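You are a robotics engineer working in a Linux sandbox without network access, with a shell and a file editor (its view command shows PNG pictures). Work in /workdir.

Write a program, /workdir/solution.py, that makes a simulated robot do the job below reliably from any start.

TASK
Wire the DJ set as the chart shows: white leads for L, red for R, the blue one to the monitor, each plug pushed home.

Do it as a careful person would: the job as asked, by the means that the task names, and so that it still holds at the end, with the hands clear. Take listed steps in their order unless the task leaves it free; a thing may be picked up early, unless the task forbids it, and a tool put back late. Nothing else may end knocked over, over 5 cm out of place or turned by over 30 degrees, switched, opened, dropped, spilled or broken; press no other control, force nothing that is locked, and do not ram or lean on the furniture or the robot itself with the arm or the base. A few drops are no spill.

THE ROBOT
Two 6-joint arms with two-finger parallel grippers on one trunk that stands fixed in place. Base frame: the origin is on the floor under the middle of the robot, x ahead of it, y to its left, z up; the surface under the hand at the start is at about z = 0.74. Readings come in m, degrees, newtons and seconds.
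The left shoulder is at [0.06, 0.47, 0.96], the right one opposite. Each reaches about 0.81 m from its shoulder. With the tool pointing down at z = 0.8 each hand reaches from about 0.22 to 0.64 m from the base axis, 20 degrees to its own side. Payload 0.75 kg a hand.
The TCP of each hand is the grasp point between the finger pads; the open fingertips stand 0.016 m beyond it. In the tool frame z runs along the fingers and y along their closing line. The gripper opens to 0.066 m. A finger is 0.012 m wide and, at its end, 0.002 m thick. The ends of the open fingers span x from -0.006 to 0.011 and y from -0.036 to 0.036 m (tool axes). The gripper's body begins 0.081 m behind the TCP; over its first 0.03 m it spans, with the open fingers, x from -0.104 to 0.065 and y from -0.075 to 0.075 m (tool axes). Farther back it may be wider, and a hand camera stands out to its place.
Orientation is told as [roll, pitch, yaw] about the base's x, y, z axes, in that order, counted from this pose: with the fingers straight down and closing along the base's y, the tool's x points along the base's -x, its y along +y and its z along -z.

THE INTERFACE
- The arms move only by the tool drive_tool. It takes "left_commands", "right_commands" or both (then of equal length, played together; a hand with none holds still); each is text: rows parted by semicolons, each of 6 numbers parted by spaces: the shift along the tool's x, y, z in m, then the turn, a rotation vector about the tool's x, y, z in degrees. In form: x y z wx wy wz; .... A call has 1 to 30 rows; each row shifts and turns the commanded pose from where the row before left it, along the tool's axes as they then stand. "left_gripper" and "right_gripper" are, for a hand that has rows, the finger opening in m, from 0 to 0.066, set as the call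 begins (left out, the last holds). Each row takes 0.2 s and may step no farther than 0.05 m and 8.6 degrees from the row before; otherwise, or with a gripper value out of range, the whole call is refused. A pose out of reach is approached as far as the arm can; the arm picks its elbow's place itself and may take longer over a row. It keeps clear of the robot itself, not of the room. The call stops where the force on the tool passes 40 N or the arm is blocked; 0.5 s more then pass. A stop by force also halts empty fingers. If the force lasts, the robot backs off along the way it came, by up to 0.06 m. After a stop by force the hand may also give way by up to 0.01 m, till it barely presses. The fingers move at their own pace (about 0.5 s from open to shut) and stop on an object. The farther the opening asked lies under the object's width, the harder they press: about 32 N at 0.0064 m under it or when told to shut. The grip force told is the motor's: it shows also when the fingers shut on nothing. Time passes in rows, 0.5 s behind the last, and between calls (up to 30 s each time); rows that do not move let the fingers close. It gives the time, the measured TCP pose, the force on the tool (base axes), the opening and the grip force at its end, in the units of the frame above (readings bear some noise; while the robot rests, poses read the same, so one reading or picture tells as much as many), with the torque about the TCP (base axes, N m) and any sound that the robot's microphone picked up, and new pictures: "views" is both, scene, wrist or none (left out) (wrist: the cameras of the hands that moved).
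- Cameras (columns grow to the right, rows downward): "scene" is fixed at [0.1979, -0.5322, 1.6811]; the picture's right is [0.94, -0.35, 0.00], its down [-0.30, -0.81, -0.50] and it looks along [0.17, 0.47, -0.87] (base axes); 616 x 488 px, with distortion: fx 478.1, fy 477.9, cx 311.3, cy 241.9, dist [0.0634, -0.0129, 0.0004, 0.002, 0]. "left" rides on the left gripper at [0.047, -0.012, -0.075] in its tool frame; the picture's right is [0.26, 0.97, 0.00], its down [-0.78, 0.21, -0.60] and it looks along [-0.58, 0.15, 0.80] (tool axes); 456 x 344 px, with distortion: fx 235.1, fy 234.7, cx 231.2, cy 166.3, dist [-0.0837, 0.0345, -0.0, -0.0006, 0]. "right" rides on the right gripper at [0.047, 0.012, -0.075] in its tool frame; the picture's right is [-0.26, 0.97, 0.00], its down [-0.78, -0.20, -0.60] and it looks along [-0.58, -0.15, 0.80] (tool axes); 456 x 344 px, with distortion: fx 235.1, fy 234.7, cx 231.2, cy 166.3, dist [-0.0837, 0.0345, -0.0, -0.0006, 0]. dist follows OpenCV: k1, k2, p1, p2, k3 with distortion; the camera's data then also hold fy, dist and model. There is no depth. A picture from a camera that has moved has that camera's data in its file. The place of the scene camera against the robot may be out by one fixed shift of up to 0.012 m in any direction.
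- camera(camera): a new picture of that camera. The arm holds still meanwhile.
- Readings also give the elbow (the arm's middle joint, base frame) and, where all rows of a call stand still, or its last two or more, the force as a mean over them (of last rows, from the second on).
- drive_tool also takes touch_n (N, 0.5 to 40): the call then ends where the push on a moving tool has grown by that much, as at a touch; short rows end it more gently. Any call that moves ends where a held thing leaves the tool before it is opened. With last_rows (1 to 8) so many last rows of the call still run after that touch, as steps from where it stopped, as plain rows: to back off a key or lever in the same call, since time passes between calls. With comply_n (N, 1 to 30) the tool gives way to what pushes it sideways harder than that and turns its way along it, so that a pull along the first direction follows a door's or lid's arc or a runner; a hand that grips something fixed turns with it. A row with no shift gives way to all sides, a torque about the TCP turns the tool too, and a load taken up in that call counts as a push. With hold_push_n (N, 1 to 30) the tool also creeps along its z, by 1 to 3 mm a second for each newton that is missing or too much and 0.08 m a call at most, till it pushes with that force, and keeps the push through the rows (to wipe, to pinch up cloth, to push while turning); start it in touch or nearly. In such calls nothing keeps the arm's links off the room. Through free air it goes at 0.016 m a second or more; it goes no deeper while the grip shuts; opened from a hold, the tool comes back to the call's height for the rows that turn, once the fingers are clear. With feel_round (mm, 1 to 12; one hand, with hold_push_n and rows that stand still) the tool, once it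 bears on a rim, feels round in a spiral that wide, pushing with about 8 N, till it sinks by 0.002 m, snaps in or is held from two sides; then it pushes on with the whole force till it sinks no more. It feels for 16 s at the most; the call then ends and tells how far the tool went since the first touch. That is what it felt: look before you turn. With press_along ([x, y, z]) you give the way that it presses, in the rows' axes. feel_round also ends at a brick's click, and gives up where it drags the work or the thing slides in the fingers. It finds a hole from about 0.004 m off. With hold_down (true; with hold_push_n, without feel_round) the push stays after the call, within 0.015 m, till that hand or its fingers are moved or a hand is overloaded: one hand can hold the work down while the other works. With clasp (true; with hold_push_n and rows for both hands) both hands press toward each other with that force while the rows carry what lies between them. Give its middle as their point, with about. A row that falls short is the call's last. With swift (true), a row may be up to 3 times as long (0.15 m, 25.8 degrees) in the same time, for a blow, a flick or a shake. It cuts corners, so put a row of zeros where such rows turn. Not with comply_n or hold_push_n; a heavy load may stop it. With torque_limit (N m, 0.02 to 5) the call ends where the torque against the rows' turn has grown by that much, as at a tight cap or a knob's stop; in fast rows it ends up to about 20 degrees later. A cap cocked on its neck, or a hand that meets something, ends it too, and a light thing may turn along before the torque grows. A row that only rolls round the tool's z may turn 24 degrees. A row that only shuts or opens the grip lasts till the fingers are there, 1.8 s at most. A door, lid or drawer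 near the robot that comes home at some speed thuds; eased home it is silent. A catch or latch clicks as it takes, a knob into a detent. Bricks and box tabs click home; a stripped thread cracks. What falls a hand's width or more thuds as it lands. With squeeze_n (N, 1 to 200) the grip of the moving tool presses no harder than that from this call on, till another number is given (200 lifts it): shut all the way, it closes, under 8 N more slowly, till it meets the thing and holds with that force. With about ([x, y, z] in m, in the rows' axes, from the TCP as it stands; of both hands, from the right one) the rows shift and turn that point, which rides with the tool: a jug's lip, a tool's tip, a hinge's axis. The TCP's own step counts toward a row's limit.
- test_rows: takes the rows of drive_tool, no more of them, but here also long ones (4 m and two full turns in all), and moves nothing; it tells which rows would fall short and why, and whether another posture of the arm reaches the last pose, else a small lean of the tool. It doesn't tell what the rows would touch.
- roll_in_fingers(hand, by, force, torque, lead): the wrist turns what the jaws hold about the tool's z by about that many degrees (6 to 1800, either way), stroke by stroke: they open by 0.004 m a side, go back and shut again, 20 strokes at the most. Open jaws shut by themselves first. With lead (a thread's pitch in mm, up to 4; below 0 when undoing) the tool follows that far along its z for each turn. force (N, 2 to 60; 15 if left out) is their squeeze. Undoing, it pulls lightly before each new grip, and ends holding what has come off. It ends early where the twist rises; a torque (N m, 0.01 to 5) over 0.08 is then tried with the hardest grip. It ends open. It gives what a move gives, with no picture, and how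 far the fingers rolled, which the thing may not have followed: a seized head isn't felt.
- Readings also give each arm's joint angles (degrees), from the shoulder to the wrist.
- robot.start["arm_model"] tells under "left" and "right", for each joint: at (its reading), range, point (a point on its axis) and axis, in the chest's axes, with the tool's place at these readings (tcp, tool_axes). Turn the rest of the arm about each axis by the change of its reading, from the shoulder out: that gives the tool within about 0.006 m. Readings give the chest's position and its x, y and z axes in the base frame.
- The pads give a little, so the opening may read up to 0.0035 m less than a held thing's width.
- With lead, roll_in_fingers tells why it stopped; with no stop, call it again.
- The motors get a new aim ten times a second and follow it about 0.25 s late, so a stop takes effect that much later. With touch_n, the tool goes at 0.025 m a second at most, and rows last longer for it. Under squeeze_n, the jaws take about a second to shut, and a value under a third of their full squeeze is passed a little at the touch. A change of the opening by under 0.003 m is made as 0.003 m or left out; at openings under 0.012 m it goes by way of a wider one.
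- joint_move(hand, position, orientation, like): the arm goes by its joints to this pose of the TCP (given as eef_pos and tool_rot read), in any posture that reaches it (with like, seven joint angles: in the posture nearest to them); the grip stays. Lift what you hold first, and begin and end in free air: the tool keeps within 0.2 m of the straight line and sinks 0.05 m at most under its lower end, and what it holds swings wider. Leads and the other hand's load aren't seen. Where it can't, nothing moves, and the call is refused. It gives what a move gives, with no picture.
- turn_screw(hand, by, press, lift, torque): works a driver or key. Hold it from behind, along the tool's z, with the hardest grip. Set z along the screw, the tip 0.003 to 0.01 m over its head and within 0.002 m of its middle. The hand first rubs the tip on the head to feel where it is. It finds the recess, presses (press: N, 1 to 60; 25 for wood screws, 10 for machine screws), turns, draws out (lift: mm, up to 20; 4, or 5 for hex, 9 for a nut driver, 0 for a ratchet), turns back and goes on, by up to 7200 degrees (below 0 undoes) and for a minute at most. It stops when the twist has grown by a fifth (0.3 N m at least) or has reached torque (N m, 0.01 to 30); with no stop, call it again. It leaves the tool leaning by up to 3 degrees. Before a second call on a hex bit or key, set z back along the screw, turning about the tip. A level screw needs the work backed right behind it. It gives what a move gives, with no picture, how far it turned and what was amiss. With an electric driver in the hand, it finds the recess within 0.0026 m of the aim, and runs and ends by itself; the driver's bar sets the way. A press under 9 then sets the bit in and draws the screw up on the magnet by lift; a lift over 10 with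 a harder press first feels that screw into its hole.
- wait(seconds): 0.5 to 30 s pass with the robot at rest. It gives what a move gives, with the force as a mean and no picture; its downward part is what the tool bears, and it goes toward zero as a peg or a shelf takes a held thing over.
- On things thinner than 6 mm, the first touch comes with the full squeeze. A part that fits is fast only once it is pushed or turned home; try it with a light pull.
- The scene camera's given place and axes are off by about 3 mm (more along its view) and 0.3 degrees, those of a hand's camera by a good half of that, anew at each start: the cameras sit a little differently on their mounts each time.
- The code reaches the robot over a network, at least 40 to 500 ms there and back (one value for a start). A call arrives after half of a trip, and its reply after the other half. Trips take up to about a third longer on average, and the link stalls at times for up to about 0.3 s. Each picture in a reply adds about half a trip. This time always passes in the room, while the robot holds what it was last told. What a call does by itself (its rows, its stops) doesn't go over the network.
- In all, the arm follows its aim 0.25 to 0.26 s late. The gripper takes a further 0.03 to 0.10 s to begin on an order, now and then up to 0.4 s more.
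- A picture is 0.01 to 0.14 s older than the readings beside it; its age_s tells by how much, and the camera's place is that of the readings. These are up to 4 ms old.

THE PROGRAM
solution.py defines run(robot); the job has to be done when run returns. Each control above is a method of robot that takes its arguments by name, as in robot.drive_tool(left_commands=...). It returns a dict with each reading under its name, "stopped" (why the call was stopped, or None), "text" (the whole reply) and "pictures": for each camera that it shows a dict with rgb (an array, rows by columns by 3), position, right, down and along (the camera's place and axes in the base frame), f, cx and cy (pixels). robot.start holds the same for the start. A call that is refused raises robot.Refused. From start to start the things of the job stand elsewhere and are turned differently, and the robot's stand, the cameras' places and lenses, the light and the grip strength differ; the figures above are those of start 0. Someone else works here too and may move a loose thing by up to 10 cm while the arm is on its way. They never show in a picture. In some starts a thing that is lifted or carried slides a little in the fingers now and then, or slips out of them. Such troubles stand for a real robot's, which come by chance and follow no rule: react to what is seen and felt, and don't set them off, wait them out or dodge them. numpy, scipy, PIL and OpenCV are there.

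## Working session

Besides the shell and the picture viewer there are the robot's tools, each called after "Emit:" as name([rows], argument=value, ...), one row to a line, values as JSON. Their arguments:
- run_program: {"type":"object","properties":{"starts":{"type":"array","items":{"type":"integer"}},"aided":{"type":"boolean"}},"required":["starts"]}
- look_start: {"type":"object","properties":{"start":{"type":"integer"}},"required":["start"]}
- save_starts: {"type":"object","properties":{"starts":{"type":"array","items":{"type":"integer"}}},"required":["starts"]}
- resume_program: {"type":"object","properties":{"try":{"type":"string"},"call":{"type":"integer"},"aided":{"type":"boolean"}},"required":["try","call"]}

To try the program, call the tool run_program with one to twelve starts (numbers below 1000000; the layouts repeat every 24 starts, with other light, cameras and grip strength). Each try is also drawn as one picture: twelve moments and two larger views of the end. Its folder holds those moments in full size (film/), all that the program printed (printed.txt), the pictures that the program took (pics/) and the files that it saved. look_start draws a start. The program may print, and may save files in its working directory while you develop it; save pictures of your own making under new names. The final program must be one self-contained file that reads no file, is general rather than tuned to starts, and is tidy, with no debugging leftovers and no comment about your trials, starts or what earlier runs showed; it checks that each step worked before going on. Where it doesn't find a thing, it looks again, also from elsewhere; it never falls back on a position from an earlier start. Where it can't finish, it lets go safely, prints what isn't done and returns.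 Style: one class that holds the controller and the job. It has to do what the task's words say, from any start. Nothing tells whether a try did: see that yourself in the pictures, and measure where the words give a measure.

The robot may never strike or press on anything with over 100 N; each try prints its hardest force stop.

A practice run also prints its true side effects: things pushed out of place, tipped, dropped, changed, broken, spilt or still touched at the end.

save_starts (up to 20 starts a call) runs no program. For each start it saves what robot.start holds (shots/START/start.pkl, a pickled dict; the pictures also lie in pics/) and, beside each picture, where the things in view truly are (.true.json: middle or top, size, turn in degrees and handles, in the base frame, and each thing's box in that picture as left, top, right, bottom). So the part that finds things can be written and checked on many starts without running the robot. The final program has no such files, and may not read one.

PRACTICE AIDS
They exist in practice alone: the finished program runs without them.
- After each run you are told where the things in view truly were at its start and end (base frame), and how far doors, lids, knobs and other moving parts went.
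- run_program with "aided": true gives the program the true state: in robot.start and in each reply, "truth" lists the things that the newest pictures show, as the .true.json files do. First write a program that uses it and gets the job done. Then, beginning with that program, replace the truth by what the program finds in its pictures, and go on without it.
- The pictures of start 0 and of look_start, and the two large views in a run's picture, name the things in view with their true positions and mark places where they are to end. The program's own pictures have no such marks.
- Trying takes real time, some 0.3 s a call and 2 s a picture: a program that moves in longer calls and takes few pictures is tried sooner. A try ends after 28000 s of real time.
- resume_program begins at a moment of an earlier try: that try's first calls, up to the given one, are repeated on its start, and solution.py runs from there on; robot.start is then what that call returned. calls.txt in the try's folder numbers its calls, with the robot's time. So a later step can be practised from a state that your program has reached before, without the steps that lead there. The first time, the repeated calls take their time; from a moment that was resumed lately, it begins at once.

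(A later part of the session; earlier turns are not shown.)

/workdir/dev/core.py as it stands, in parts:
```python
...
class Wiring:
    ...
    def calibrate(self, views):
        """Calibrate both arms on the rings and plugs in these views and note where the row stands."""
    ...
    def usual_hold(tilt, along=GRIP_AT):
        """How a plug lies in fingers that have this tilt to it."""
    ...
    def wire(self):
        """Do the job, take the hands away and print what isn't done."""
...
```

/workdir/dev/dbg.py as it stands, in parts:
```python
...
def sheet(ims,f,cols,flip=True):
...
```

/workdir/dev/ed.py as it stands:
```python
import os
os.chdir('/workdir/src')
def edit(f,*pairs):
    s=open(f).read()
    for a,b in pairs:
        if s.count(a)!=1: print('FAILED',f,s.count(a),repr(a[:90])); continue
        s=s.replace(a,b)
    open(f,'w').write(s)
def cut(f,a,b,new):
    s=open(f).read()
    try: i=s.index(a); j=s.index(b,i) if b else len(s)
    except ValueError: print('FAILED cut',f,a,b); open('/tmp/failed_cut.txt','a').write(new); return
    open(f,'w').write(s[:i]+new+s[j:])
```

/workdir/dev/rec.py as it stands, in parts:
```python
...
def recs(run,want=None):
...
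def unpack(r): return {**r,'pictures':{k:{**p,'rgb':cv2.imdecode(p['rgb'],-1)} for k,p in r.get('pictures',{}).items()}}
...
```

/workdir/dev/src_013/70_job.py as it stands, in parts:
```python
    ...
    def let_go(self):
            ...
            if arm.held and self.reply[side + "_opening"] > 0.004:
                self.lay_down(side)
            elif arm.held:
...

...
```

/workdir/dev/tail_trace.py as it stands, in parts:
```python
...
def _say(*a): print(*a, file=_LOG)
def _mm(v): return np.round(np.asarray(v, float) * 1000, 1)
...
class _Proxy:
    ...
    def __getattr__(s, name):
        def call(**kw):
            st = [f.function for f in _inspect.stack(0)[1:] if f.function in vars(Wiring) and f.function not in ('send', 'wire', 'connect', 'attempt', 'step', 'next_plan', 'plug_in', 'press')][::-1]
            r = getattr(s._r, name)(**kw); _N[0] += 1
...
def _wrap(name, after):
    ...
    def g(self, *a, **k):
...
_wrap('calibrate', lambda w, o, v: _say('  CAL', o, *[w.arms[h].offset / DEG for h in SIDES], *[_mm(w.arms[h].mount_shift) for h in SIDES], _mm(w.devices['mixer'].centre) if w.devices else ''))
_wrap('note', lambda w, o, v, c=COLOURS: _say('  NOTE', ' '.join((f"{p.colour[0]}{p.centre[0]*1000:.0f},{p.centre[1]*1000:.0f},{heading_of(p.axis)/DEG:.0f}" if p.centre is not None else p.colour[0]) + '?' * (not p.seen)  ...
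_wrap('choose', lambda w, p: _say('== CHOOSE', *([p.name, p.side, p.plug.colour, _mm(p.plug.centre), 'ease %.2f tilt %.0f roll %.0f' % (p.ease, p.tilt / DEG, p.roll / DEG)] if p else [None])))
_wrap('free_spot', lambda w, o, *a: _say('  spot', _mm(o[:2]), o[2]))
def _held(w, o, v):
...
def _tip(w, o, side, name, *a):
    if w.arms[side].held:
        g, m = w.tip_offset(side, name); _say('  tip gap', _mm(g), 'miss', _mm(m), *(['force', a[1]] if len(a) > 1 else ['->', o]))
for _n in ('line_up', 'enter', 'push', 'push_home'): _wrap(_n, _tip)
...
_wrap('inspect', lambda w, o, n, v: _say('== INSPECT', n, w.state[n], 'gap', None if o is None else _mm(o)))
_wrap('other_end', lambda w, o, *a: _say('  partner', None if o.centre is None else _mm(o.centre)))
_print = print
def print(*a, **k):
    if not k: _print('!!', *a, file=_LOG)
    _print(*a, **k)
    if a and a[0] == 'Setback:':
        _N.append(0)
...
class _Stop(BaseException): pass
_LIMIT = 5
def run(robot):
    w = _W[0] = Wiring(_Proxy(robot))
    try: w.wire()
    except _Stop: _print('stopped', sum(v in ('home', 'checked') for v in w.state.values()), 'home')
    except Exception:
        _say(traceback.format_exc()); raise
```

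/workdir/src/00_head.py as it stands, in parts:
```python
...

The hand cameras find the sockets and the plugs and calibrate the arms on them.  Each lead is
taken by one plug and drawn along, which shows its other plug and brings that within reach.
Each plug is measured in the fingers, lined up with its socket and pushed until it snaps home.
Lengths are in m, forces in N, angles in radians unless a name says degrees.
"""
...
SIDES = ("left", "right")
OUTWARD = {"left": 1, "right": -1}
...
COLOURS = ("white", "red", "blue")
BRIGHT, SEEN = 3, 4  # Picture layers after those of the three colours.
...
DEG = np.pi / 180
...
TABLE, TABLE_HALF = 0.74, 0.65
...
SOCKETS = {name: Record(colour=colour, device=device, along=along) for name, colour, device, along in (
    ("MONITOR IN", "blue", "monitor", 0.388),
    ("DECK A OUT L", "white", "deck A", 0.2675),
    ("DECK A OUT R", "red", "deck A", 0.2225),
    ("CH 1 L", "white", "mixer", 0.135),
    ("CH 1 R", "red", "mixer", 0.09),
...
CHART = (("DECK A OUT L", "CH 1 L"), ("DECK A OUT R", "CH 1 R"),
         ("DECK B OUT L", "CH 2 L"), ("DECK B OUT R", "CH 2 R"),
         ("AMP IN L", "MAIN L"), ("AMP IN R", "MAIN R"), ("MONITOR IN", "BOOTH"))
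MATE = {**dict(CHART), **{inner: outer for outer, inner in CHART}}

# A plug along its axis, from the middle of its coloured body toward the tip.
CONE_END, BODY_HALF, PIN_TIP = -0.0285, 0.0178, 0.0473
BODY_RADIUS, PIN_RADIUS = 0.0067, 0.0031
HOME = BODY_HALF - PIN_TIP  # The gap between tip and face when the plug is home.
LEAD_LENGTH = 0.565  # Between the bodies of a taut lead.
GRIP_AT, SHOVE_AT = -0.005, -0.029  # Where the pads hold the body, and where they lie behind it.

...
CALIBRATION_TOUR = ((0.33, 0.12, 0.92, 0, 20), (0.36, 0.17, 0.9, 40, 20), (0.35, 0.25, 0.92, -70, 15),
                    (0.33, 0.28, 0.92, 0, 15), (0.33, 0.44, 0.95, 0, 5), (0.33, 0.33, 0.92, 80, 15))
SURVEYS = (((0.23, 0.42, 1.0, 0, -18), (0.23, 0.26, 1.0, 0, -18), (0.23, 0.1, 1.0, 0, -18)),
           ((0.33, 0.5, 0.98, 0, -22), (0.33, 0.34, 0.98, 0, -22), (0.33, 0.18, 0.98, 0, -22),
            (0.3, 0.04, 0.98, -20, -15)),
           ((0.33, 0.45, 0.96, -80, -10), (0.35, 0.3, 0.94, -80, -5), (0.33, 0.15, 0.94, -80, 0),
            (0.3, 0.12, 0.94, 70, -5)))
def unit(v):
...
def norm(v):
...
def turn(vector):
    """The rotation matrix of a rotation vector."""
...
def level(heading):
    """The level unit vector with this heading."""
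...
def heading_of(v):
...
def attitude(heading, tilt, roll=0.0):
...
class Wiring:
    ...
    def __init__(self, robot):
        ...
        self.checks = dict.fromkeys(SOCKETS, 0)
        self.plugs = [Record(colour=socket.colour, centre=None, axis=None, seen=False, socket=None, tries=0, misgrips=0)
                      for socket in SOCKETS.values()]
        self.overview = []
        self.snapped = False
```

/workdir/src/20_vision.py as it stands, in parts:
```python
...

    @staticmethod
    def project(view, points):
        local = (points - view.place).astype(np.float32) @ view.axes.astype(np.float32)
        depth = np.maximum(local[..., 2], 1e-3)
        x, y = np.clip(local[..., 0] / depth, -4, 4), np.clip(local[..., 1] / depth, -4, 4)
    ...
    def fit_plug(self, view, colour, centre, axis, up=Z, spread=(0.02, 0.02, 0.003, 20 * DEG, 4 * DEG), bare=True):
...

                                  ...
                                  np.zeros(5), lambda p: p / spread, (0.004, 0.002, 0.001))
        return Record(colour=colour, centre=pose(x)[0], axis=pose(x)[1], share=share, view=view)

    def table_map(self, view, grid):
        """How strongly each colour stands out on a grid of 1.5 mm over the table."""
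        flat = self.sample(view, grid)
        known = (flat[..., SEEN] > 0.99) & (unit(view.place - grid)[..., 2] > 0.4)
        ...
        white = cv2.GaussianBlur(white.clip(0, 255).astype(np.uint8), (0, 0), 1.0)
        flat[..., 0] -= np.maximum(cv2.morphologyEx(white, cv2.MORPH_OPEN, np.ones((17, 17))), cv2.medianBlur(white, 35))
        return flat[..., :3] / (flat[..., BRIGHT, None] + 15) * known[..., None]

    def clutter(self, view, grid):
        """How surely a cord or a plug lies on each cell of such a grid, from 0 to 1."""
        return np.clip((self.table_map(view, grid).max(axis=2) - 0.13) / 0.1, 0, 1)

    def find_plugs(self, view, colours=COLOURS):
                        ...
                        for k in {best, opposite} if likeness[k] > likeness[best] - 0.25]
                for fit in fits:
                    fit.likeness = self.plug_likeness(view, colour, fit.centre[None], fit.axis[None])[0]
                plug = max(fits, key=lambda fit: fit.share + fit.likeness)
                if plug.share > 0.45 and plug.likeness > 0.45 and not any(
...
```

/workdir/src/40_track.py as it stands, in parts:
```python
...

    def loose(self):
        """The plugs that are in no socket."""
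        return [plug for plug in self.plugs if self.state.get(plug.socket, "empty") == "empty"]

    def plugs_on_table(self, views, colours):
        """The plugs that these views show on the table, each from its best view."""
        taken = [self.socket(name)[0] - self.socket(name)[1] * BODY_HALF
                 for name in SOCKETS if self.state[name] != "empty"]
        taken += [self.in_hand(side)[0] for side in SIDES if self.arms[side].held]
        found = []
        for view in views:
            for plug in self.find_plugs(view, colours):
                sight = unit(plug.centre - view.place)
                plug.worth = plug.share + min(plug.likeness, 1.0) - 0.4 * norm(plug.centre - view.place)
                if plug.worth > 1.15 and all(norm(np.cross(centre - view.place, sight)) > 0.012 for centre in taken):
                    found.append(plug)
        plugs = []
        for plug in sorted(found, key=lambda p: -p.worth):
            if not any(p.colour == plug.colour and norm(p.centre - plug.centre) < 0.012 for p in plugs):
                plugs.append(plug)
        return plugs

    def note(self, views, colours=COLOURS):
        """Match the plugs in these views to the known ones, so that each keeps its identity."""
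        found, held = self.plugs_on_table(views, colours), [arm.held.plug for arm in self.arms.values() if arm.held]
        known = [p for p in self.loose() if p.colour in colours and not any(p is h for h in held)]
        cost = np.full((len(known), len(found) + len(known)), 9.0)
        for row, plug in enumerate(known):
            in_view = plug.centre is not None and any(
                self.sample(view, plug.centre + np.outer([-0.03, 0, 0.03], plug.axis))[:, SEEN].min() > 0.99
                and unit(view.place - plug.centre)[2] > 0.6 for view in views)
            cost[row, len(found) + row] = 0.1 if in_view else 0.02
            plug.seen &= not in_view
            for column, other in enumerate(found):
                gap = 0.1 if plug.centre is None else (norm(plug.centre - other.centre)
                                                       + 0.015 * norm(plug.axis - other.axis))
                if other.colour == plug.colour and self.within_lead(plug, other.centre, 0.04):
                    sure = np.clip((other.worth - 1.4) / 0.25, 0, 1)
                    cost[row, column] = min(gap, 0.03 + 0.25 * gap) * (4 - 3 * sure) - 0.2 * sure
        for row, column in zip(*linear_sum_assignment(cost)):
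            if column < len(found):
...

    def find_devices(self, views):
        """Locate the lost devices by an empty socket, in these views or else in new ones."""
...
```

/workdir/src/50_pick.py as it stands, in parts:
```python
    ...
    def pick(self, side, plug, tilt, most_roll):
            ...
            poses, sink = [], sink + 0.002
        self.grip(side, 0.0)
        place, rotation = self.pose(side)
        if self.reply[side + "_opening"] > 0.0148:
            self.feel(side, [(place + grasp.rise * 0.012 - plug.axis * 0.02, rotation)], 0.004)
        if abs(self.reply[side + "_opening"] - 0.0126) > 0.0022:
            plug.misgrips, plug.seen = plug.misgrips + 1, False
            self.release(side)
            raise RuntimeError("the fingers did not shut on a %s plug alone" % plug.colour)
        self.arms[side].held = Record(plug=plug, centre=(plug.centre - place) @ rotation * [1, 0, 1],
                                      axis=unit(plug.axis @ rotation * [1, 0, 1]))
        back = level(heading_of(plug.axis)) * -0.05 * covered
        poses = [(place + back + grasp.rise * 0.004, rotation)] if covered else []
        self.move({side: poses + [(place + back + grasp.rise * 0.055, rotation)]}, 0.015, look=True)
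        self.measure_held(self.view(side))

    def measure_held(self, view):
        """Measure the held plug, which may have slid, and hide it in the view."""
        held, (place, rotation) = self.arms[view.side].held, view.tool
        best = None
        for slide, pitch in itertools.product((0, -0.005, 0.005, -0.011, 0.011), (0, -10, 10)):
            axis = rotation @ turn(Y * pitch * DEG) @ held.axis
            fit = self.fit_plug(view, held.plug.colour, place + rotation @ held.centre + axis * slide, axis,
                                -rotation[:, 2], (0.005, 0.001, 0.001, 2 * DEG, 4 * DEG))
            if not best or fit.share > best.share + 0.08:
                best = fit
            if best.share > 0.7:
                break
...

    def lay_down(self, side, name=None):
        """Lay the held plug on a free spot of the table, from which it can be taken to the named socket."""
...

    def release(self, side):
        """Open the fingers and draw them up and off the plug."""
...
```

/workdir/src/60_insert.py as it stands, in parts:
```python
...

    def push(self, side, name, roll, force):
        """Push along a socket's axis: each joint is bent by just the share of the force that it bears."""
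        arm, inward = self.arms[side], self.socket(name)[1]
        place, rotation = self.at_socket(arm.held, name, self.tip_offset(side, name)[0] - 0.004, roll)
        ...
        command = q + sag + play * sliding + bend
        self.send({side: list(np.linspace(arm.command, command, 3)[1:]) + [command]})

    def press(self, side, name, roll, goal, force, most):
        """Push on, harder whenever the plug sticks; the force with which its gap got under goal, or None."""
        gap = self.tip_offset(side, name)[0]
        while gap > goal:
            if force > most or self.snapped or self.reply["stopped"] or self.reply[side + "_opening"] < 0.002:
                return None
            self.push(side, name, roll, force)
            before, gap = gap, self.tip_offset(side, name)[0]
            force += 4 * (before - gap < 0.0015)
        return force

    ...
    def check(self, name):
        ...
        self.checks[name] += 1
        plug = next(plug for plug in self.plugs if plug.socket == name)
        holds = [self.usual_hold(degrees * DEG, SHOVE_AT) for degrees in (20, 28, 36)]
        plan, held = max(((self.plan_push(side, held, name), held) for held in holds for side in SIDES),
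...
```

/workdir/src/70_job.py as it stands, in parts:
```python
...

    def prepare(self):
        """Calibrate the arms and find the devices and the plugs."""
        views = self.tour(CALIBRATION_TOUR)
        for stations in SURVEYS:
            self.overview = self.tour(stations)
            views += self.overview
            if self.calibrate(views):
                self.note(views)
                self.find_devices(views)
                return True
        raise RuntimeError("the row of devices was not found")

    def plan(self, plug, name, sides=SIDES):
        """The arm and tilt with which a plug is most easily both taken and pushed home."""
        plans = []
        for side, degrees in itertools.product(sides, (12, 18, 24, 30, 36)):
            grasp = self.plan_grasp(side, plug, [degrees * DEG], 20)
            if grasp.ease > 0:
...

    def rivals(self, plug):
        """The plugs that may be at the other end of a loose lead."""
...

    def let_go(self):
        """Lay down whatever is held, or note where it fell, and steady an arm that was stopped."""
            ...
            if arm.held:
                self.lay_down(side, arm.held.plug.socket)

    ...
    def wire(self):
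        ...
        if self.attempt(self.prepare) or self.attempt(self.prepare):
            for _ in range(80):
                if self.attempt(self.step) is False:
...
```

```bash
cd /workdir; cp -r src dev/src_014; grep -h "held False" runs/014_start*/log.txt | cut -c1-120; grep -hc "held True" runs/014_start*/log.txt; cd dev; cat > e1.py <<'E'
from ed import *
edit('00_head.py',
('''The hand cameras find the sockets and the plugs and calibrate the arms on them.  Each lead is
taken by one plug and drawn along, which shows its other plug and brings that within reach.
Each plug is measured in the fingers, lined up with its socket and pushed until it snaps home.
''','''The hand cameras find the sockets and the plugs and calibrate the arms on them.  First each lead
is drawn out to the side of its outer device, which shows its other plug and leaves that before
the mixer.  Then the mixer's plugs go in, and last the outer ones, so that no loop falls on a loose
plug.  Each plug is measured in the fingers, lined up by sight and pushed until it snaps home.
'''),
('''MATE = {**dict(CHART), **{inner: outer for outer, inner in CHART}}
''','''MATE = {**dict(CHART), **{inner: outer for outer, inner in CHART}}
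FARTHER = {"amp": 1, "deck B": -1}  # Which of the leads of a colour a device gets, from the robot.
'''),
('''LEAD_LENGTH = 0.565  # Between the bodies of a taut lead.
''','''LEAD_LENGTH, LEAD_SPAN = 0.565, 0.549  # Between the bodies of a taut lead, and of one lying loose.
'''),
('''        self.plugs = [Record(colour=socket.colour, centre=None, axis=None, seen=False, socket=None, tries=0, misgrips=0)
                      for socket in SOCKETS.values()]
''','''        self.plugs = {name: Record(socket=name, colour=socket.colour, centre=None, axis=None, seen=False,
                                   sought=False, laid=False, tries=0, misgrips=0) for name, socket in SOCKETS.items()}
'''))
edit('15_space.py',
('''    @staticmethod
    def station(side, x, y, z, heading, tilt):
        return np.array([x, y * OUTWARD[side], z]), attitude(heading * DEG * OUTWARD[side], tilt * DEG)
''','''    def station(self, side, x, y, z, heading, tilt):
        """A pose for looking; the farther out it is, the more it shifts with the row of devices."""
        middle = self.devices["mixer"].centre[1] if self.devices else 0.0
        return (np.array([x, y * (OUTWARD[side] + middle / 0.45), z]),
                attitude(heading * DEG * OUTWARD[side], tilt * DEG))
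'''))
edit('20_vision.py',
('''    def table_map(self, view, grid):
        """How strongly each colour stands out on a grid of 1.5 mm over the table."""
''','''    def table_map(self, view, grid, strict=False):
        """How strongly each colour stands out on a grid of 1.5 mm; strictly, white has to outshine the lit table."""
'''),
('''        flat[..., 0] -= np.maximum(cv2.morphologyEx(white, cv2.MORPH_OPEN, np.ones((17, 17))), cv2.medianBlur(white, 35))
''','''        ground = cv2.morphologyEx(white, cv2.MORPH_OPEN, np.ones((17, 17)))
        flat[..., 0] -= np.maximum(ground, cv2.medianBlur(white, 35)) if strict else ground
'''),
('self.table_map(view, grid).max(axis=2)','self.table_map(view, grid, True).max(axis=2)'),
('''        return Record(colour=colour, centre=pose(x)[0], axis=pose(x)[1], share=share, view=view)
''','''        return Record(colour=colour, centre=pose(x)[0], axis=pose(x)[1], share=share,
                      likeness=self.plug_likeness(view, colour, *(v[None] for v in pose(x)))[0])
'''),
('''                for fit in fits:
                    fit.likeness = self.plug_likeness(view, colour, fit.centre[None], fit.axis[None])[0]
''',''))
cut('40_track.py','    def loose(self):','    def find_devices(','''    def loose(self):
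        """The plugs that are in no socket."""
        return [plug for name, plug in self.plugs.items() if self.state[name] == "empty"]

    def in_view(self, view, plug):
        """Whether a view shows the whole of a plug's last known place from well above."""
        return plug.centre is not None and unit(view.place - plug.centre)[2] > 0.6 and (
            self.sample(view, plug.centre + np.outer([-0.03, 0, 0.03], plug.axis))[:, SEEN].min() > 0.99)

    def plugs_on_table(self, views, known):
        """The plugs of the known ones' colours that these views show on the table, each from its best view."""
        taken = [self.socket(name)[0] - self.socket(name)[1] * BODY_HALF
                 for name in SOCKETS if self.state[name] != "empty"]
        found = []
        for view in views:
            fits = self.find_plugs(view, {plug.colour for plug in known})
            for plug in known:
                if self.in_view(view, plug) and all(norm(fit.centre - plug.centre) > 0.012 for fit in fits):
                    fit = self.fit_plug(view, plug.colour, plug.centre, plug.axis)
                    if fit.share > 0.6 and norm(fit.centre - plug.centre) < 0.005:
                        fit.likeness = max(fit.likeness, 0.7)
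                        fits.append(fit)
            for fit in fits:
                sight = unit(fit.centre - view.place)
                fit.worth = fit.share + min(fit.likeness, 1.0) - 0.4 * norm(fit.centre - view.place)
                if fit.worth > 1.15 and all(norm(np.cross(centre - view.place, sight)) > 0.012 for centre in taken):
                    found.append(fit)
        plugs = []
        for plug in sorted(found, key=lambda p: -p.worth):
            if not any(p.colour == plug.colour and norm(p.centre - plug.centre) < 0.012 for p in plugs):
                plugs.append(plug)
        return plugs

    def note(self, views, colours=COLOURS):
        """Match the plugs in these views to the known ones, so that each keeps its socket."""
        known = [plug for plug in self.loose() if plug.colour in colours]
        found = self.plugs_on_table(views, known)
        cost = np.full((len(known), len(found) + len(known)), 9.0)
        for row, plug in enumerate(known):
            in_view = any(self.in_view(view, plug) for view in views)
            cost[row, len(found) + row] = 0.1 if in_view else 0.02
            plug.seen &= not in_view
            for column, other in enumerate(found):
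                gap = 0.1 if plug.centre is None else (norm(plug.centre - other.centre)
                                                       + 0.03 * norm(plug.axis - other.axis))
                if other.colour == plug.colour and self.within_lead(plug, other.centre, 0.04):
                    sure = np.clip((other.worth - 1.4) / 0.25, 0, 1)
                    cost[row, column] = min(gap, 0.03 + 0.25 * gap) * (4 - 3 * sure) - 0.2 * sure
        for row, column in zip(*linear_sum_assignment(cost)):
            if column < len(found):
                known[row].centre, known[row].axis, known[row].seen = found[column].centre, found[column].axis, True

    def within_lead(self, plug, place, slack):
        """Whether a plug can lie at this place, given where its other end is plugged in."""
        if self.state[MATE[plug.socket]] == "empty":
            return True
        mouth, inward = self.socket(MATE[plug.socket])
        return norm(place - mouth + inward * BODY_HALF) < LEAD_LENGTH + slack

    def survey(self, thorough):
        """Look the table over, and again from elsewhere while a plug is newly missing or, if thorough, any."""
        def missing():
            return [plug for plug in self.loose() if not plug.seen and (thorough or not plug.sought)]

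        self.overview = []
        for stations, short in zip(SURVEYS, (0.12, 0.03, 0.22)):
            self.overview += self.tour(stations)
            self.note(self.overview)
            for plug in missing()[:3]:
                if plug.centre is not None and not plug.seen:
                    self.overview.append(self.look_at(plug.centre, short))
                    self.note(self.overview, [plug.colour])
            if not missing():
                break
        for plug in self.loose():
            plug.sought = not plug.seen

    def pair_up(self, colour):
        """Share out the plugs of a colour among its sockets by how its untouched leads lie."""
        names = [name for name, socket in SOCKETS.items() if socket.colour == colour]
        middle = self.devices["mixer"].centre[1]

        def cost(plugs):
            total, centres = 0.0, {name: plug.centre for name, plug in zip(names, plugs)}
            for outer, inner in (pair for pair in CHART if pair[0] in names):
                outward, farther = np.sign(SOCKETS[outer].along), FARTHER.get(SOCKETS[outer].device, 0)
                ends = [(centres[name], sense) for name, sense in ((outer, outward), (inner, -outward))
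                        if centres[name] is not None]
                total -= sum(20 * sense * (centre[1] - middle) + farther * centre[0] for centre, sense in ends)
                if len(ends) == 2:
                    span = ends[0][0] - ends[1][0]
                    total += 2 * np.log1p(((norm(span) - LEAD_SPAN) / 0.008)**2) + (span[0] / 0.08)**2
            return total

        for name, plug in zip(names, min(itertools.permutations(self.plugs[name] for name in names), key=cost)):
            self.plugs[name], plug.socket = plug, name

''')
cut('50_pick.py','''        self.grip(side, 0.0)
        place, rotation = self.pose(side)
        if self.reply''','    def measure_held(','''        self.grip(side, 0.0)
        if not self.lift(side, plug, grasp.rise, covered):
            plug.misgrips, plug.seen = plug.misgrips + 1, False
            self.release(side)
            raise RuntimeError("the fingers did not get a %s plug alone" % plug.colour)

    def lift(self, side, plug, rise, covered):
        """Lift the gripped plug, from under a cord if it is covered; False if the fingers hold something else."""
        def fits():
            return abs(self.reply[side + "_opening"] - 0.0126) < 0.0022

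        (place, rotation), back = self.pose(side), level(heading_of(plug.axis)) * -0.05 * covered
        if self.reply[side + "_opening"] > 0.0148:
            self.feel(side, [(place + rise * 0.012 - plug.axis * 0.02, rotation)], 0.004)
        if not fits():
            return False
        self.arms[side].held = Record(plug=plug, centre=(plug.centre - place) @ rotation * [1, 0, 1],
                                      axis=unit(plug.axis @ rotation * [1, 0, 1]))
        poses = [(place + back + rise * 0.004, rotation)] if covered else []
        self.move({side: poses + [(place + back + rise * 0.055, rotation)]}, 0.015, look=True)
        if self.measure_held(self.view(side)) and fits():
            return True
        self.feel(side, [(place + back + rise * 0.006, rotation)], 0.01)
        return False

''')
cut('50_pick.py','    def lay_down(','    def release(','''    def lay_down(self, side, aim=None):
        """Lay the held plug on a free spot near the aim, or near the hand, from which it can go to its socket."""
        held, mixer = self.arms[side].held, self.devices["mixer"].centre
        plug, (centre, axis) = held.plug, aim or self.in_hand(side)
        grid = lattice(np.arange(0.2, 0.6, 0.0015), np.arange(-0.6, 0.6, 0.0015) + mixer[1], [TABLE + 0.003])[:, :, 0]
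        clutter = grid[np.max([self.clutter(view, grid) for view in self.overview], axis=0) > 0.5]
        spots = []
        for place in lattice(np.arange(mixer[0] - 0.085, 0.25, -0.02), np.arange(-0.55, 0.56, 0.025) + mixer[1],
                             [TABLE + BODY_RADIUS]).reshape(-1, 3):
            if self.within_lead(plug, place, -0.06):
                crowding = min((norm(clutter - place) < 0.032).sum() / 500, 0.6)
                spots += [Record(centre=place, axis=way, cost=norm(place - centre) + 0.1 * norm(way - axis) + crowding)
                          for way in map(level, np.arange(-90, 91, 30) * DEG)]
        best = None
        for spot in sorted(spots, key=lambda s: s.cost):
            if best and 0.6 - 2 * spot.cost <= best.worth:
                break
            option = self.easiest(side, [
                Record(cost=abs(roll) / 60, poses=[self.holding(held, spot.centre, heading_of(spot.axis), roll * DEG)])
                for roll in (0, -10, 10)], 0.026)
            if option.ease > 0:
                option.ease = min(self.plan(spot, plug.socket).ease, 0.6)
            option.spot, option.worth = spot, max(option.ease, -0.5 - 3 * (option.room < 0.33)) - 2 * spot.cost
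            if not best or option.worth > best.worth:
                best = option
        place, rotation = best.poses[0]
        self.travel(side, place + Z * 0.02, rotation)
        self.feel(side, [(place + Z * 0.001, rotation)], 0.005)
        plug.centre, plug.axis, plug.seen, plug.laid = best.spot.centre, best.spot.axis, False, True
        self.release(side)
        self.follow(plug)

    def follow(self, plug):
        """Expect a lead's other plug to have been drawn after this one."""
        mate = self.plugs[MATE[plug.socket]]
        if mate.centre is not None and norm(mate.centre - plug.centre) > LEAD_LENGTH:
            mate.axis = unit(mate.centre - plug.centre)
            mate.centre, mate.seen = plug.centre + mate.axis * LEAD_SPAN, False

''')
edit('60_insert.py',
('''    def push(self, side, name, roll, force):
        """Push along a socket's axis: each joint is bent by just the share of the force that it bears."""
''','''    def push(self, side, name, roll, force, wiggle):
        """Push along a socket's axis: each joint is bent by just the share of the force that it bears."""
'''),
('''        self.send({side: list(np.linspace(arm.command, command, 3)[1:]) + [command]})
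''','''        circle = [command + np.linalg.solve(jacobian, np.r_[turn(inward * k * 60 * DEG) @ Z * 0.007, 0, 0, 0])
                  for k in range(7 * wiggle)]
        self.send({side: [(arm.command + command) / 2, command] + circle + [command] * (1 + wiggle)})
'''),
('''        """Push on, harder whenever the plug sticks; the force with which its gap got under goal, or None."""
        gap = self.tip_offset(side, name)[0]
''','''        """Push on, harder and with a wiggle when the plug sticks; the force that got its gap under goal, or None."""
        gap, stuck = self.tip_offset(side, name)[0], False
'''),
('''            self.push(side, name, roll, force)
            before, gap = gap, self.tip_offset(side, name)[0]
            force += 4 * (before - gap < 0.0015)
''','''            self.push(side, name, roll, force, int(stuck and force >= 12))
            before, gap = gap, self.tip_offset(side, name)[0]
            force, stuck = force + 4 * (before - gap < 0.0015), before - gap < 0.0006
'''),
('''            self.measure_held(self.view(side))
            beyond = HOME - self.tip_offset(side, name)[0]
''','''            if not self.measure_held(self.view(side)):
                break
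            beyond = HOME - self.tip_offset(side, name)[0]
'''),
('''        plug = next(plug for plug in self.plugs if plug.socket == name)
''','''        plug = self.plugs[name]
'''))
cut('70_job.py','    def prepare(self):','    def plan(','''    def prepare(self):
        """Calibrate the arms, find the devices and the plugs and choose a socket for each plug."""
        views = self.tour(CALIBRATION_TOUR)
        for stations in SURVEYS:
            self.overview = self.tour(stations)
            views += self.overview
            if self.calibrate(views):
                self.note(views)
                self.find_devices(views)
                if not all(plug.seen for plug in self.loose()):
                    self.survey(True)
                for colour in COLOURS:
                    self.pair_up(colour)
                return True
        raise RuntimeError("the row of devices was not found")

''')
edit('70_job.py',('def plan(self, plug, name, sides=SIDES):','def plan(self, plug, name):'),('itertools.product(sides, (12','itertools.product(SIDES, (12'))
cut('70_job.py','    def rivals(','    def let_go(','''    def to_draw(self, plug):
        """Whether this is the outer plug of a loose lead that has yet to be drawn out to its side."""
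        socket, middle = SOCKETS[plug.socket], self.devices["mixer"].centre[1]
        return (socket.device != "mixer" and self.state[MATE[plug.socket]] == "empty" and plug.tries < 4
                and (plug.centre[1] - middle) * np.sign(socket.along) < (0.38 if plug.laid else 0.47))

    def urgency(self, plug):
        """Leads are drawn out from the nearest on, the mixer is wired from the farthest, the rest from the nearest."""
        if self.to_draw(plug):
            return 3 - plug.centre[0]
        inner = SOCKETS[plug.socket].device == "mixer"
        return (1 + plug.centre[0] if inner else 1 - plug.centre[0]) - 0.4 * (plug.tries // 3)

    def take(self, plug, liked=None):
        """Pick a plug up in any way, with the liked arm if that can; the arm's side."""
        grasps = [self.plan_grasp(side, plug, np.array([0, 10, 20, 30, 40]) * DEG, 35) for side in SIDES]
        grasp = max(grasps, key=lambda g: g.ease + (g.side == liked))
        if grasp.ease < -1.9:
            raise RuntimeError("a %s plug is out of reach" % plug.colour)
        self.pick(grasp.side, plug, grasp.tilt, 35)
        return grasp.side

    def draw_out(self, plug):
        """Draw a lead along its line by its outer plug, as far as suits taking the other plug to the mixer."""
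        mate, middle = self.plugs[MATE[plug.socket]], self.devices["mixer"].centre[1]
        outward = np.sign(SOCKETS[plug.socket].along)
        line = Y * outward if mate.centre is None else unit(plug.centre - mate.centre + Y * outward * 0.2)

        def end(reach):
            return plug.centre + line * (middle + outward * reach - plug.centre[1]) / line[1]

        def worth(reach):
            follower = Record(centre=end(reach) - line * LEAD_SPAN, axis=-line)
            return np.clip(self.plan(follower, mate.socket).ease, -0.2, 0.6) + reach

        aim = end(max((0.55, 0.5, 0.45), key=worth)), line
        self.lay_down(self.take(plug, "left" if outward > 0 else "right"), aim)

    def connect(self, plug):
        """Take a plug to its socket or, if that is awkward from where it lies, to a better place."""
        plan = self.plan(plug, plug.socket)
        if plan.ease < (0 if plug.laid else 0.4):
            return self.lay_down(self.take(plug))
        self.pick(plan.side, plug, plan.tilt, 20)
        if self.plan_push(plan.side, self.arms[plan.side].held, plug.socket).ease < -1.8:
            return self.lay_down(plan.side)
        self.plug_in(plan.side, plug.socket)

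    def next_plug(self, loose):
        """Look round and return the most urgent of these plugs that is seen."""
        self.find_devices([])
        for thorough in (False, True):
            if thorough or any(plug.tries for plug in self.plugs.values()):
                self.survey(thorough)
            if any(plug.seen for plug in loose):
                return max((plug for plug in loose if plug.seen), key=self.urgency)
        for plug in loose:
            plug.tries += 4
        raise RuntimeError("no plug is found to go on with")

    def step(self):
        """Do the next piece of the job; False if none is left."""
        unsure = [name for name, state in self.state.items() if state in ("in", "home") and self.checks[name] < 4]
        urgent = [name for name in unsure if self.state[name] == "in"]
        loose = [plug for plug in self.loose() if plug.tries < 12]
        if urgent or unsure and not loose:
            self.check((urgent or unsure)[0])
        elif loose:
            plug = self.next_plug(loose)
            action = self.draw_out if self.to_draw(plug) else self.connect
            plug.tries += 1
            action(plug)
        return bool(unsure or loose)

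''')
edit('70_job.py',('self.lay_down(side, arm.held.plug.socket)','self.lay_down(side)'),('range(80)','range(120)'))
E
python3 e1.py
python3 - <<'E'
s=open('/workdir/dev/tail_trace.py').read()
import re
a=s.index("_wrap('note'"); b=s.index("_wrap('free_spot'")
s=s[:a]+'''_AB = dict(zip(SOCKETS, 'MON aL aR 1L 1R BOO mL mR 2L 2R bL bR pL pR'.split()))
def _pl(p): return _AB[p.socket] + (f":{p.centre[0]*1000:.0f},{p.centre[1]*1000:.0f},{heading_of(p.axis)/DEG:.0f}" if p.centre is not None else '') + '?' * (not p.seen)
_wrap('note', lambda w, o, v, c=COLOURS: _say('  NOTE', ' '.join(_pl(p) for p in w.loose() if p.colour in c)))
_wrap('prepare', lambda w, o: _say('== PAIRS', ' '.join(_pl(p) for p in w.loose()), 'mixer', _mm(w.devices['mixer'].centre)))
_wrap('next_plug', lambda w, p, l: _say('== NEXT #%d' % _N[0], _pl(p), 'draw' if w.to_draw(p) else 'ease %.2f' % w.plan(p, p.socket).ease, 'missing', *[_pl(q) for q in l if not q.seen]))
_wrap('follow', lambda w, o, p: _say('== LAID', _pl(p), 'mate', _pl(w.plugs[MATE[p.socket]])))
'''+s[b:]
s=s.replace("_wrap('other_end', lambda w, o, *a: _say('  partner', None if o.centre is None else _mm(o.centre)))\n","").replace('_LIMIT = 5','_LIMIT = 10').replace("'next_plan'","'next_plug'")
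s=s.replace("    except _Stop: _print('stopped', sum(v in ('home', 'checked') for v in w.state.values()), 'home')\n","    except _Stop: _print('stopped', sum(v in ('home', 'checked') for v in w.state.values()), 'home')\n")
s=s.replace("*(['force', a[1]] if len(a) > 1 else ['->', o])","*(['force', str(a[1]) + '~' * a[2]] if len(a) > 1 else ['->', o])")
s=s.replace("    if not k: _print('!!', *a, file=_LOG)\n    _print(*a, **k)\n","    if not k: _print('!! #%d' % _N[0], *a, file=_LOG)\n    if k or a[0] != 'Setback:': _print(*a, **k)\n")
open('/workdir/dev/tail_trace.py','w').write(s)
E
sed -i 's/force (\\d+)/force (\\S+)/' ins.py; python3 build.py tail_trace.py; cat build.py
```

```text
  held False [ 2.   0.  20.5] tilt 30.0 yaw -0.0 tip [-38.9   0.   44.2] share 0.21
  held False [ 2.6  2.1 17.3] tilt 14.4 yaw -0.3 tip [-43.2   1.8  29.1] share 0.04
  held False [ 2.6  2.1 17.3] tilt 14.4 yaw -0.3 tip [-43.2   1.8  29.1] share 0.04
34
32
17
37
9
27
import glob,sys
src=''.join(open(f).read() for f in sorted(glob.glob('/workdir/src/[0-9]*.py')))
open('/workdir/dev/core.py','w').write(src)
tail=open(sys.argv[1]).read() if len(sys.argv)>1 else ''
open('/workdir/solution.py','w').write(src+tail)
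```

```bash
cd /workdir/dev; cat > t14.py <<'E'
from rec import *
import sys,os
AB = dict(zip(SOCKETS, 'MON aL aR 1L 1R BOO mL mR 2L 2R bL bR pL pR'.split()))
def pl(p): return AB[p.socket] + (f":{p.centre[0]*1000:.0f},{p.centre[1]*1000:.0f},{heading_of(p.axis)/DEG:.0f}" if p.centre is not None else '') + '?' * (not p.seen)
def load(run):
    R=recs(run,lambda n,st,r: n<14 and r.get('pictures'))
    w=Wiring(Record(start=unpack(R[0].r))); views=[]
    for n in sorted(R)[1:]:
        if len(views)>=18: break
        w.reply=unpack(R[n].r); views+=[w.view(h) for h in w.reply['pictures'] if h in SIDES]
    w.overview=views[-6:]
    ok=w.calibrate(views); w.note(views)
    w.look_at=lambda *a: views[0]
    w.find_devices(views)
    for c in COLOURS: w.pair_up(c)
    return w,views
if __name__=='__main__':
  for run in sys.argv[1:]:
    t=time.time(); w,views=load(run)
    print(run,'m',w.devices['mixer'].centre*1000,'%.0fs'%(time.time()-t))
    print('  ',' | '.join(pl(w.plugs[a])+' '+pl(w.plugs[b])+(' %.0f'%(1000*norm(w.plugs[a].centre-w.plugs[b].centre)) if w.plugs[a].seen and w.plugs[b].seen else '') for a,b in CHART))
    def pick(side,plug,tilt,roll):
        h=w.usual_hold(tilt); h.plug=plug; w.arms[side].held=h; w._p=plug; print('     ',side[0],'%.0f'%(tilt/DEG),pl(plug),end=' -> ')
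    def release(side): w.arms[side].held=None
    w.pick=pick; w.release=release; w.travel=w.feel=lambda *a,**k:None; w.in_hand=lambda s:(w._p.centre,w._p.axis)
    for k in range(9):
        p=max([p for p in w.loose() if p.centre is not None],key=w.urgency)
        if not w.to_draw(p): break
        t=time.time(); p.tries+=1
        try: w.draw_out(p)
        except RuntimeError as e: print(e); continue
        m=w.plugs[MATE[p.socket]]; a=w.plan(p,p.socket); b=w.plan(m,m.socket)
        print(pl(p),a.side[0],'%.2f'%a.ease,'mate',pl(m),b.side[0],'%.2f'%b.ease,'%.0fs'%(time.time()-t))
E
export OMP_NUM_THREADS=1; (python3 t14.py 014_start0 014_start12 > /tmp/a.txt 2>&1 &) ; python3 t14.py 014_start23 011_start18; sleep 5; cat /tmp/a.txt
```

```text
014_start23 m [575.62 168.48 783.51] 23s
   aL:545,311,82 1L:419,-225,-103 551 | aR:396,421,91 1R:411,-130,-89 551 | bL:315,-91,-92 2L:333,459,88 550 | bR:263,-210,-92 2R:282,340,88 550 | pL:512,-145,-90 mL:501,371,55 516 | pR:470,-15,-88 mR:438,538,93 555 | MON:359,342,91 BOO:365,-208,-89 550
      r 0 bR:263,-210,-92 -> bR:251,-382,-90? r 0.77 mate 2R:275,167,87? l 0.85 1s
      r 0 bL:315,-91,-92 -> bL:311,-382,-90? r 0.89 mate 2L:325,167,89? l 0.93 1s
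      l 0 MON:359,342,91 -> MON:351,693,90? l 0.90 mate BOO:359,145,-89? l 0.97 1s
      l 0 aR:396,421,91 -> aR:391,693,90? l 0.95 mate 1R:404,145,-89? l 0.97 1s
      r 0 pR:470,-15,-88 -> pR:491,-382,-90? r 0.97 mate mR:459,167,93? l 0.91 2s
      r 0 pL:512,-145,-90 -> pL:491,-382,-90? r 0.97 mate mL:498,167,89? l 0.79 1s
      l 10 aL:545,311,82 -> aL:491,718,90? l 0.88 mate 1L:449,171,-94? l 0.95 1sTraceback (most recent call last):
  File "/workdir/dev/t14.py", line 19, in <module>
    t=time.time(); w,views=load(run)
                           ~~~~^^^^^
  File "/workdir/dev/t14.py", line 6, in load
    R=recs(run,lambda n,st,r: n<14 and r.get('pictures'))
  File "/workdir/dev/rec.py", line 3, in recs
    f=open(f'/workdir/runs/{run}/rec.pkl','rb'); out={}
FileNotFoundError: [Errno 2] No such file or directory: '/workdir/runs/011_start18/rec.pkl'
```

```bash
cd /workdir/dev; export OMP_NUM_THREADS=1; cat /tmp/a.txt; (python3 t14.py 014_start2 014_start5 > /tmp/a.txt 2>&1 &) ; python3 t14.py 014_start11 013_start1 | grep -v "^      "; sleep 5; grep -v "^      " /tmp/a.txt
```

```text
014_start11 m [521.74 -33.46 783.67] 49s
   aL:316,146,120 1L:465,-372,-93 539 | aR:382,321,93 1R:410,-227,-89 548 | bL:272,-179,-85 2L:300,368,88 548 | bR:227,-243,-92 2R:251,306,87 549 | pL:495,-295,-85 mL:438,249,93 547 | pR:405,-342,-99 mR:496,196,78 546 | MON:324,269,89 BOO:303,-277,-94 547
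013_start1 m [570.3  115.37 783.85] 23s
   aL:412,274,89 1L:397,-273,-96 547 | aR:440,403,96 1R:320,-120,-118 536 | bL? 2L:256,491,94 | bR:276,-142,-96 2R:334,402,84 548 | pL:537,-196,-92 mL:542,354,90 550 | pR:474,-143,-94 mR:508,406,87 550 | MON:364,242,89 BOO:433,-301,-88 547
014_start2 m [524.11 -25.88 783.2 ] 44s
   aL:366,212,85 1L:372,-333,-91 546 | aR:408,371,85 1R:346,-169,-91 544 | bL? 2L:309,328,84 | bR:247,-334,-88 2R:230,214,92 548 | pL:435,-425,-87 mL:488,112,77 540 | pR:478,-270,-96 mR:435,275,94 546 | MON:391,196,62 BOO:317,-341,-89 542
014_start5 m [522.3   70.07 783.42] 26s
   aL:361,262,84 1L:390,-280,-92 542 | aR:457,406,92 1R:334,-115,-91 535 | bL:223,-114,-115 2L:274,424,89 540 | bR:290,-345,-87 2R:239,199,94 546 | pL:460,-237,-89 mL:466,309,83 546 | pR:414,-170,-89 mR:408,372,86 542 | MON:316,422,89 BOO:307,-126,-91 549
85? l 0.97 3s
```

```bash
cd /workdir/dev; export OMP_NUM_THREADS=1; sed -i 's/LEAD_LENGTH, LEAD_SPAN = 0.565, 0.549/LEAD_LENGTH, LEAD_SPAN = 0.565, 0.547/' ../src/00_head.py; python3 build.py tail_trace.py; grep -m3 NOTE ../runs/013_start1/log.txt | cut -c1-300; cat > t15.py <<'E'
from t14 import *
ims=[]
for run,P in (('013_start1',(.25,-.057)),('014_start2',(.258,-.222))):
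    w,views=load(run); P=np.r_[P,TABLE+BODY_RADIUS]
    vs=sorted([v for v in views if w.sample(v,P[None])[0,SEEN]>.5],key=lambda v:norm(v.place-P))[:4]
    for v in vs:
        F=[p for p in w.find_plugs(v,['white']) if norm(p.centre-P)<.04]
        print(run,v.side,v.place*1000,[(p.centre*1000,'%.2f %.2f'%(p.share,p.likeness)) for p in F])
        g=P+lattice(np.arange(.08,-.08,-.0005),np.arange(.08,-.08,-.0005),[0.])[:,:,0]
        L=w.sample(v,g); ims.append(cv2.cvtColor((255*np.clip(L[...,0]/255,0,1)**.7).astype(np.uint8),cv2.COLOR_GRAY2BGR))
    while len(ims)%4: ims.append(ims[0]*0)
sheet(ims,'a.png',4,False)
E
python3 t15.py
```

```text
  NOTE b365,241,88 w? r276,-142,-96 w257,491,94 r335,403,84 b433,-300,-88 w413,275,90 r508,406,87 w542,354,91 r320,-119,-118 w537,-196,-94 r472,-142,-96 w397,-272,-96 r440,404,96
  NOTE w? w257,491,94 w413,275,90 w542,354,91 w537,-194,-91 w397,-272,-96
  NOTE w? w257,491,94? w413,275,89 w514,115,80 w537,-194,-91 w397,-272,-96
013_start1 right [ 208.56  -94.38 1090.8 ] []
014_start2 right [ 206.42 -246.02 1085.33] [(array([ 257.69, -217.58,  746.22]), '0.91 0.74')]
014_start2 right [ 207.92  -87.67 1087.38] [(array([ 260.18, -203.73,  746.68]), '0.48 0.65')]
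```

View /workdir/v/a.png

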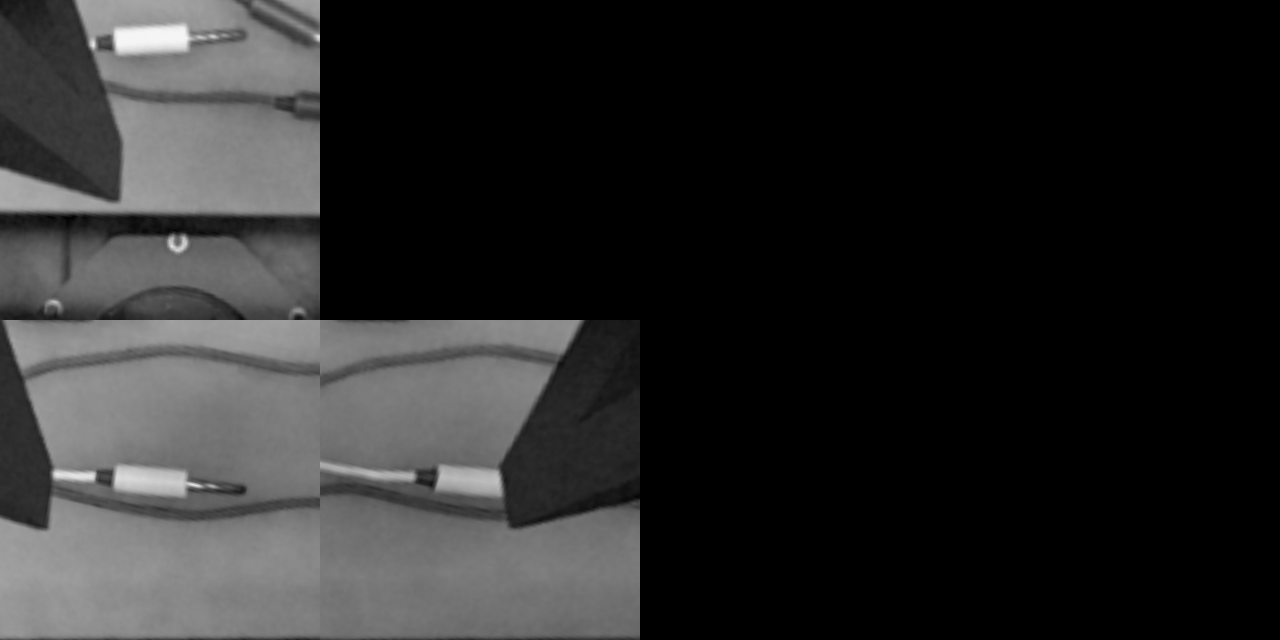

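```bash
cd /workdir/dev; python3 - <<'E'
from ed import *
edit('40_track.py',('cost[row, len(found) + row] = 0.1 if in_view else 0.02','cost[row, len(found) + row] = 0.1 if in_view or plug.centre is None else 0.02'))
s=open('/workdir/dev/tail_trace.py').read()
s=s[:s.index('def run(robot):')]+'''def run(robot):
    w = _W[0] = Wiring(_Proxy(robot))
    try: w.wire()
    except _Stop: _print('stopped', sum(v in ('home', 'checked') for v in w.state.values()), 'home')
    except Exception:
        _say(traceback.format_exc()); raise
    _say('== END', w.state)
    try: w.let_go(); w.tour(SURVEYS[0])
    except Exception: pass
'''
open('/workdir/dev/tail_trace.py','w').write(s)
E
python3 build.py tail_trace.py
```

```text
(no output)
```

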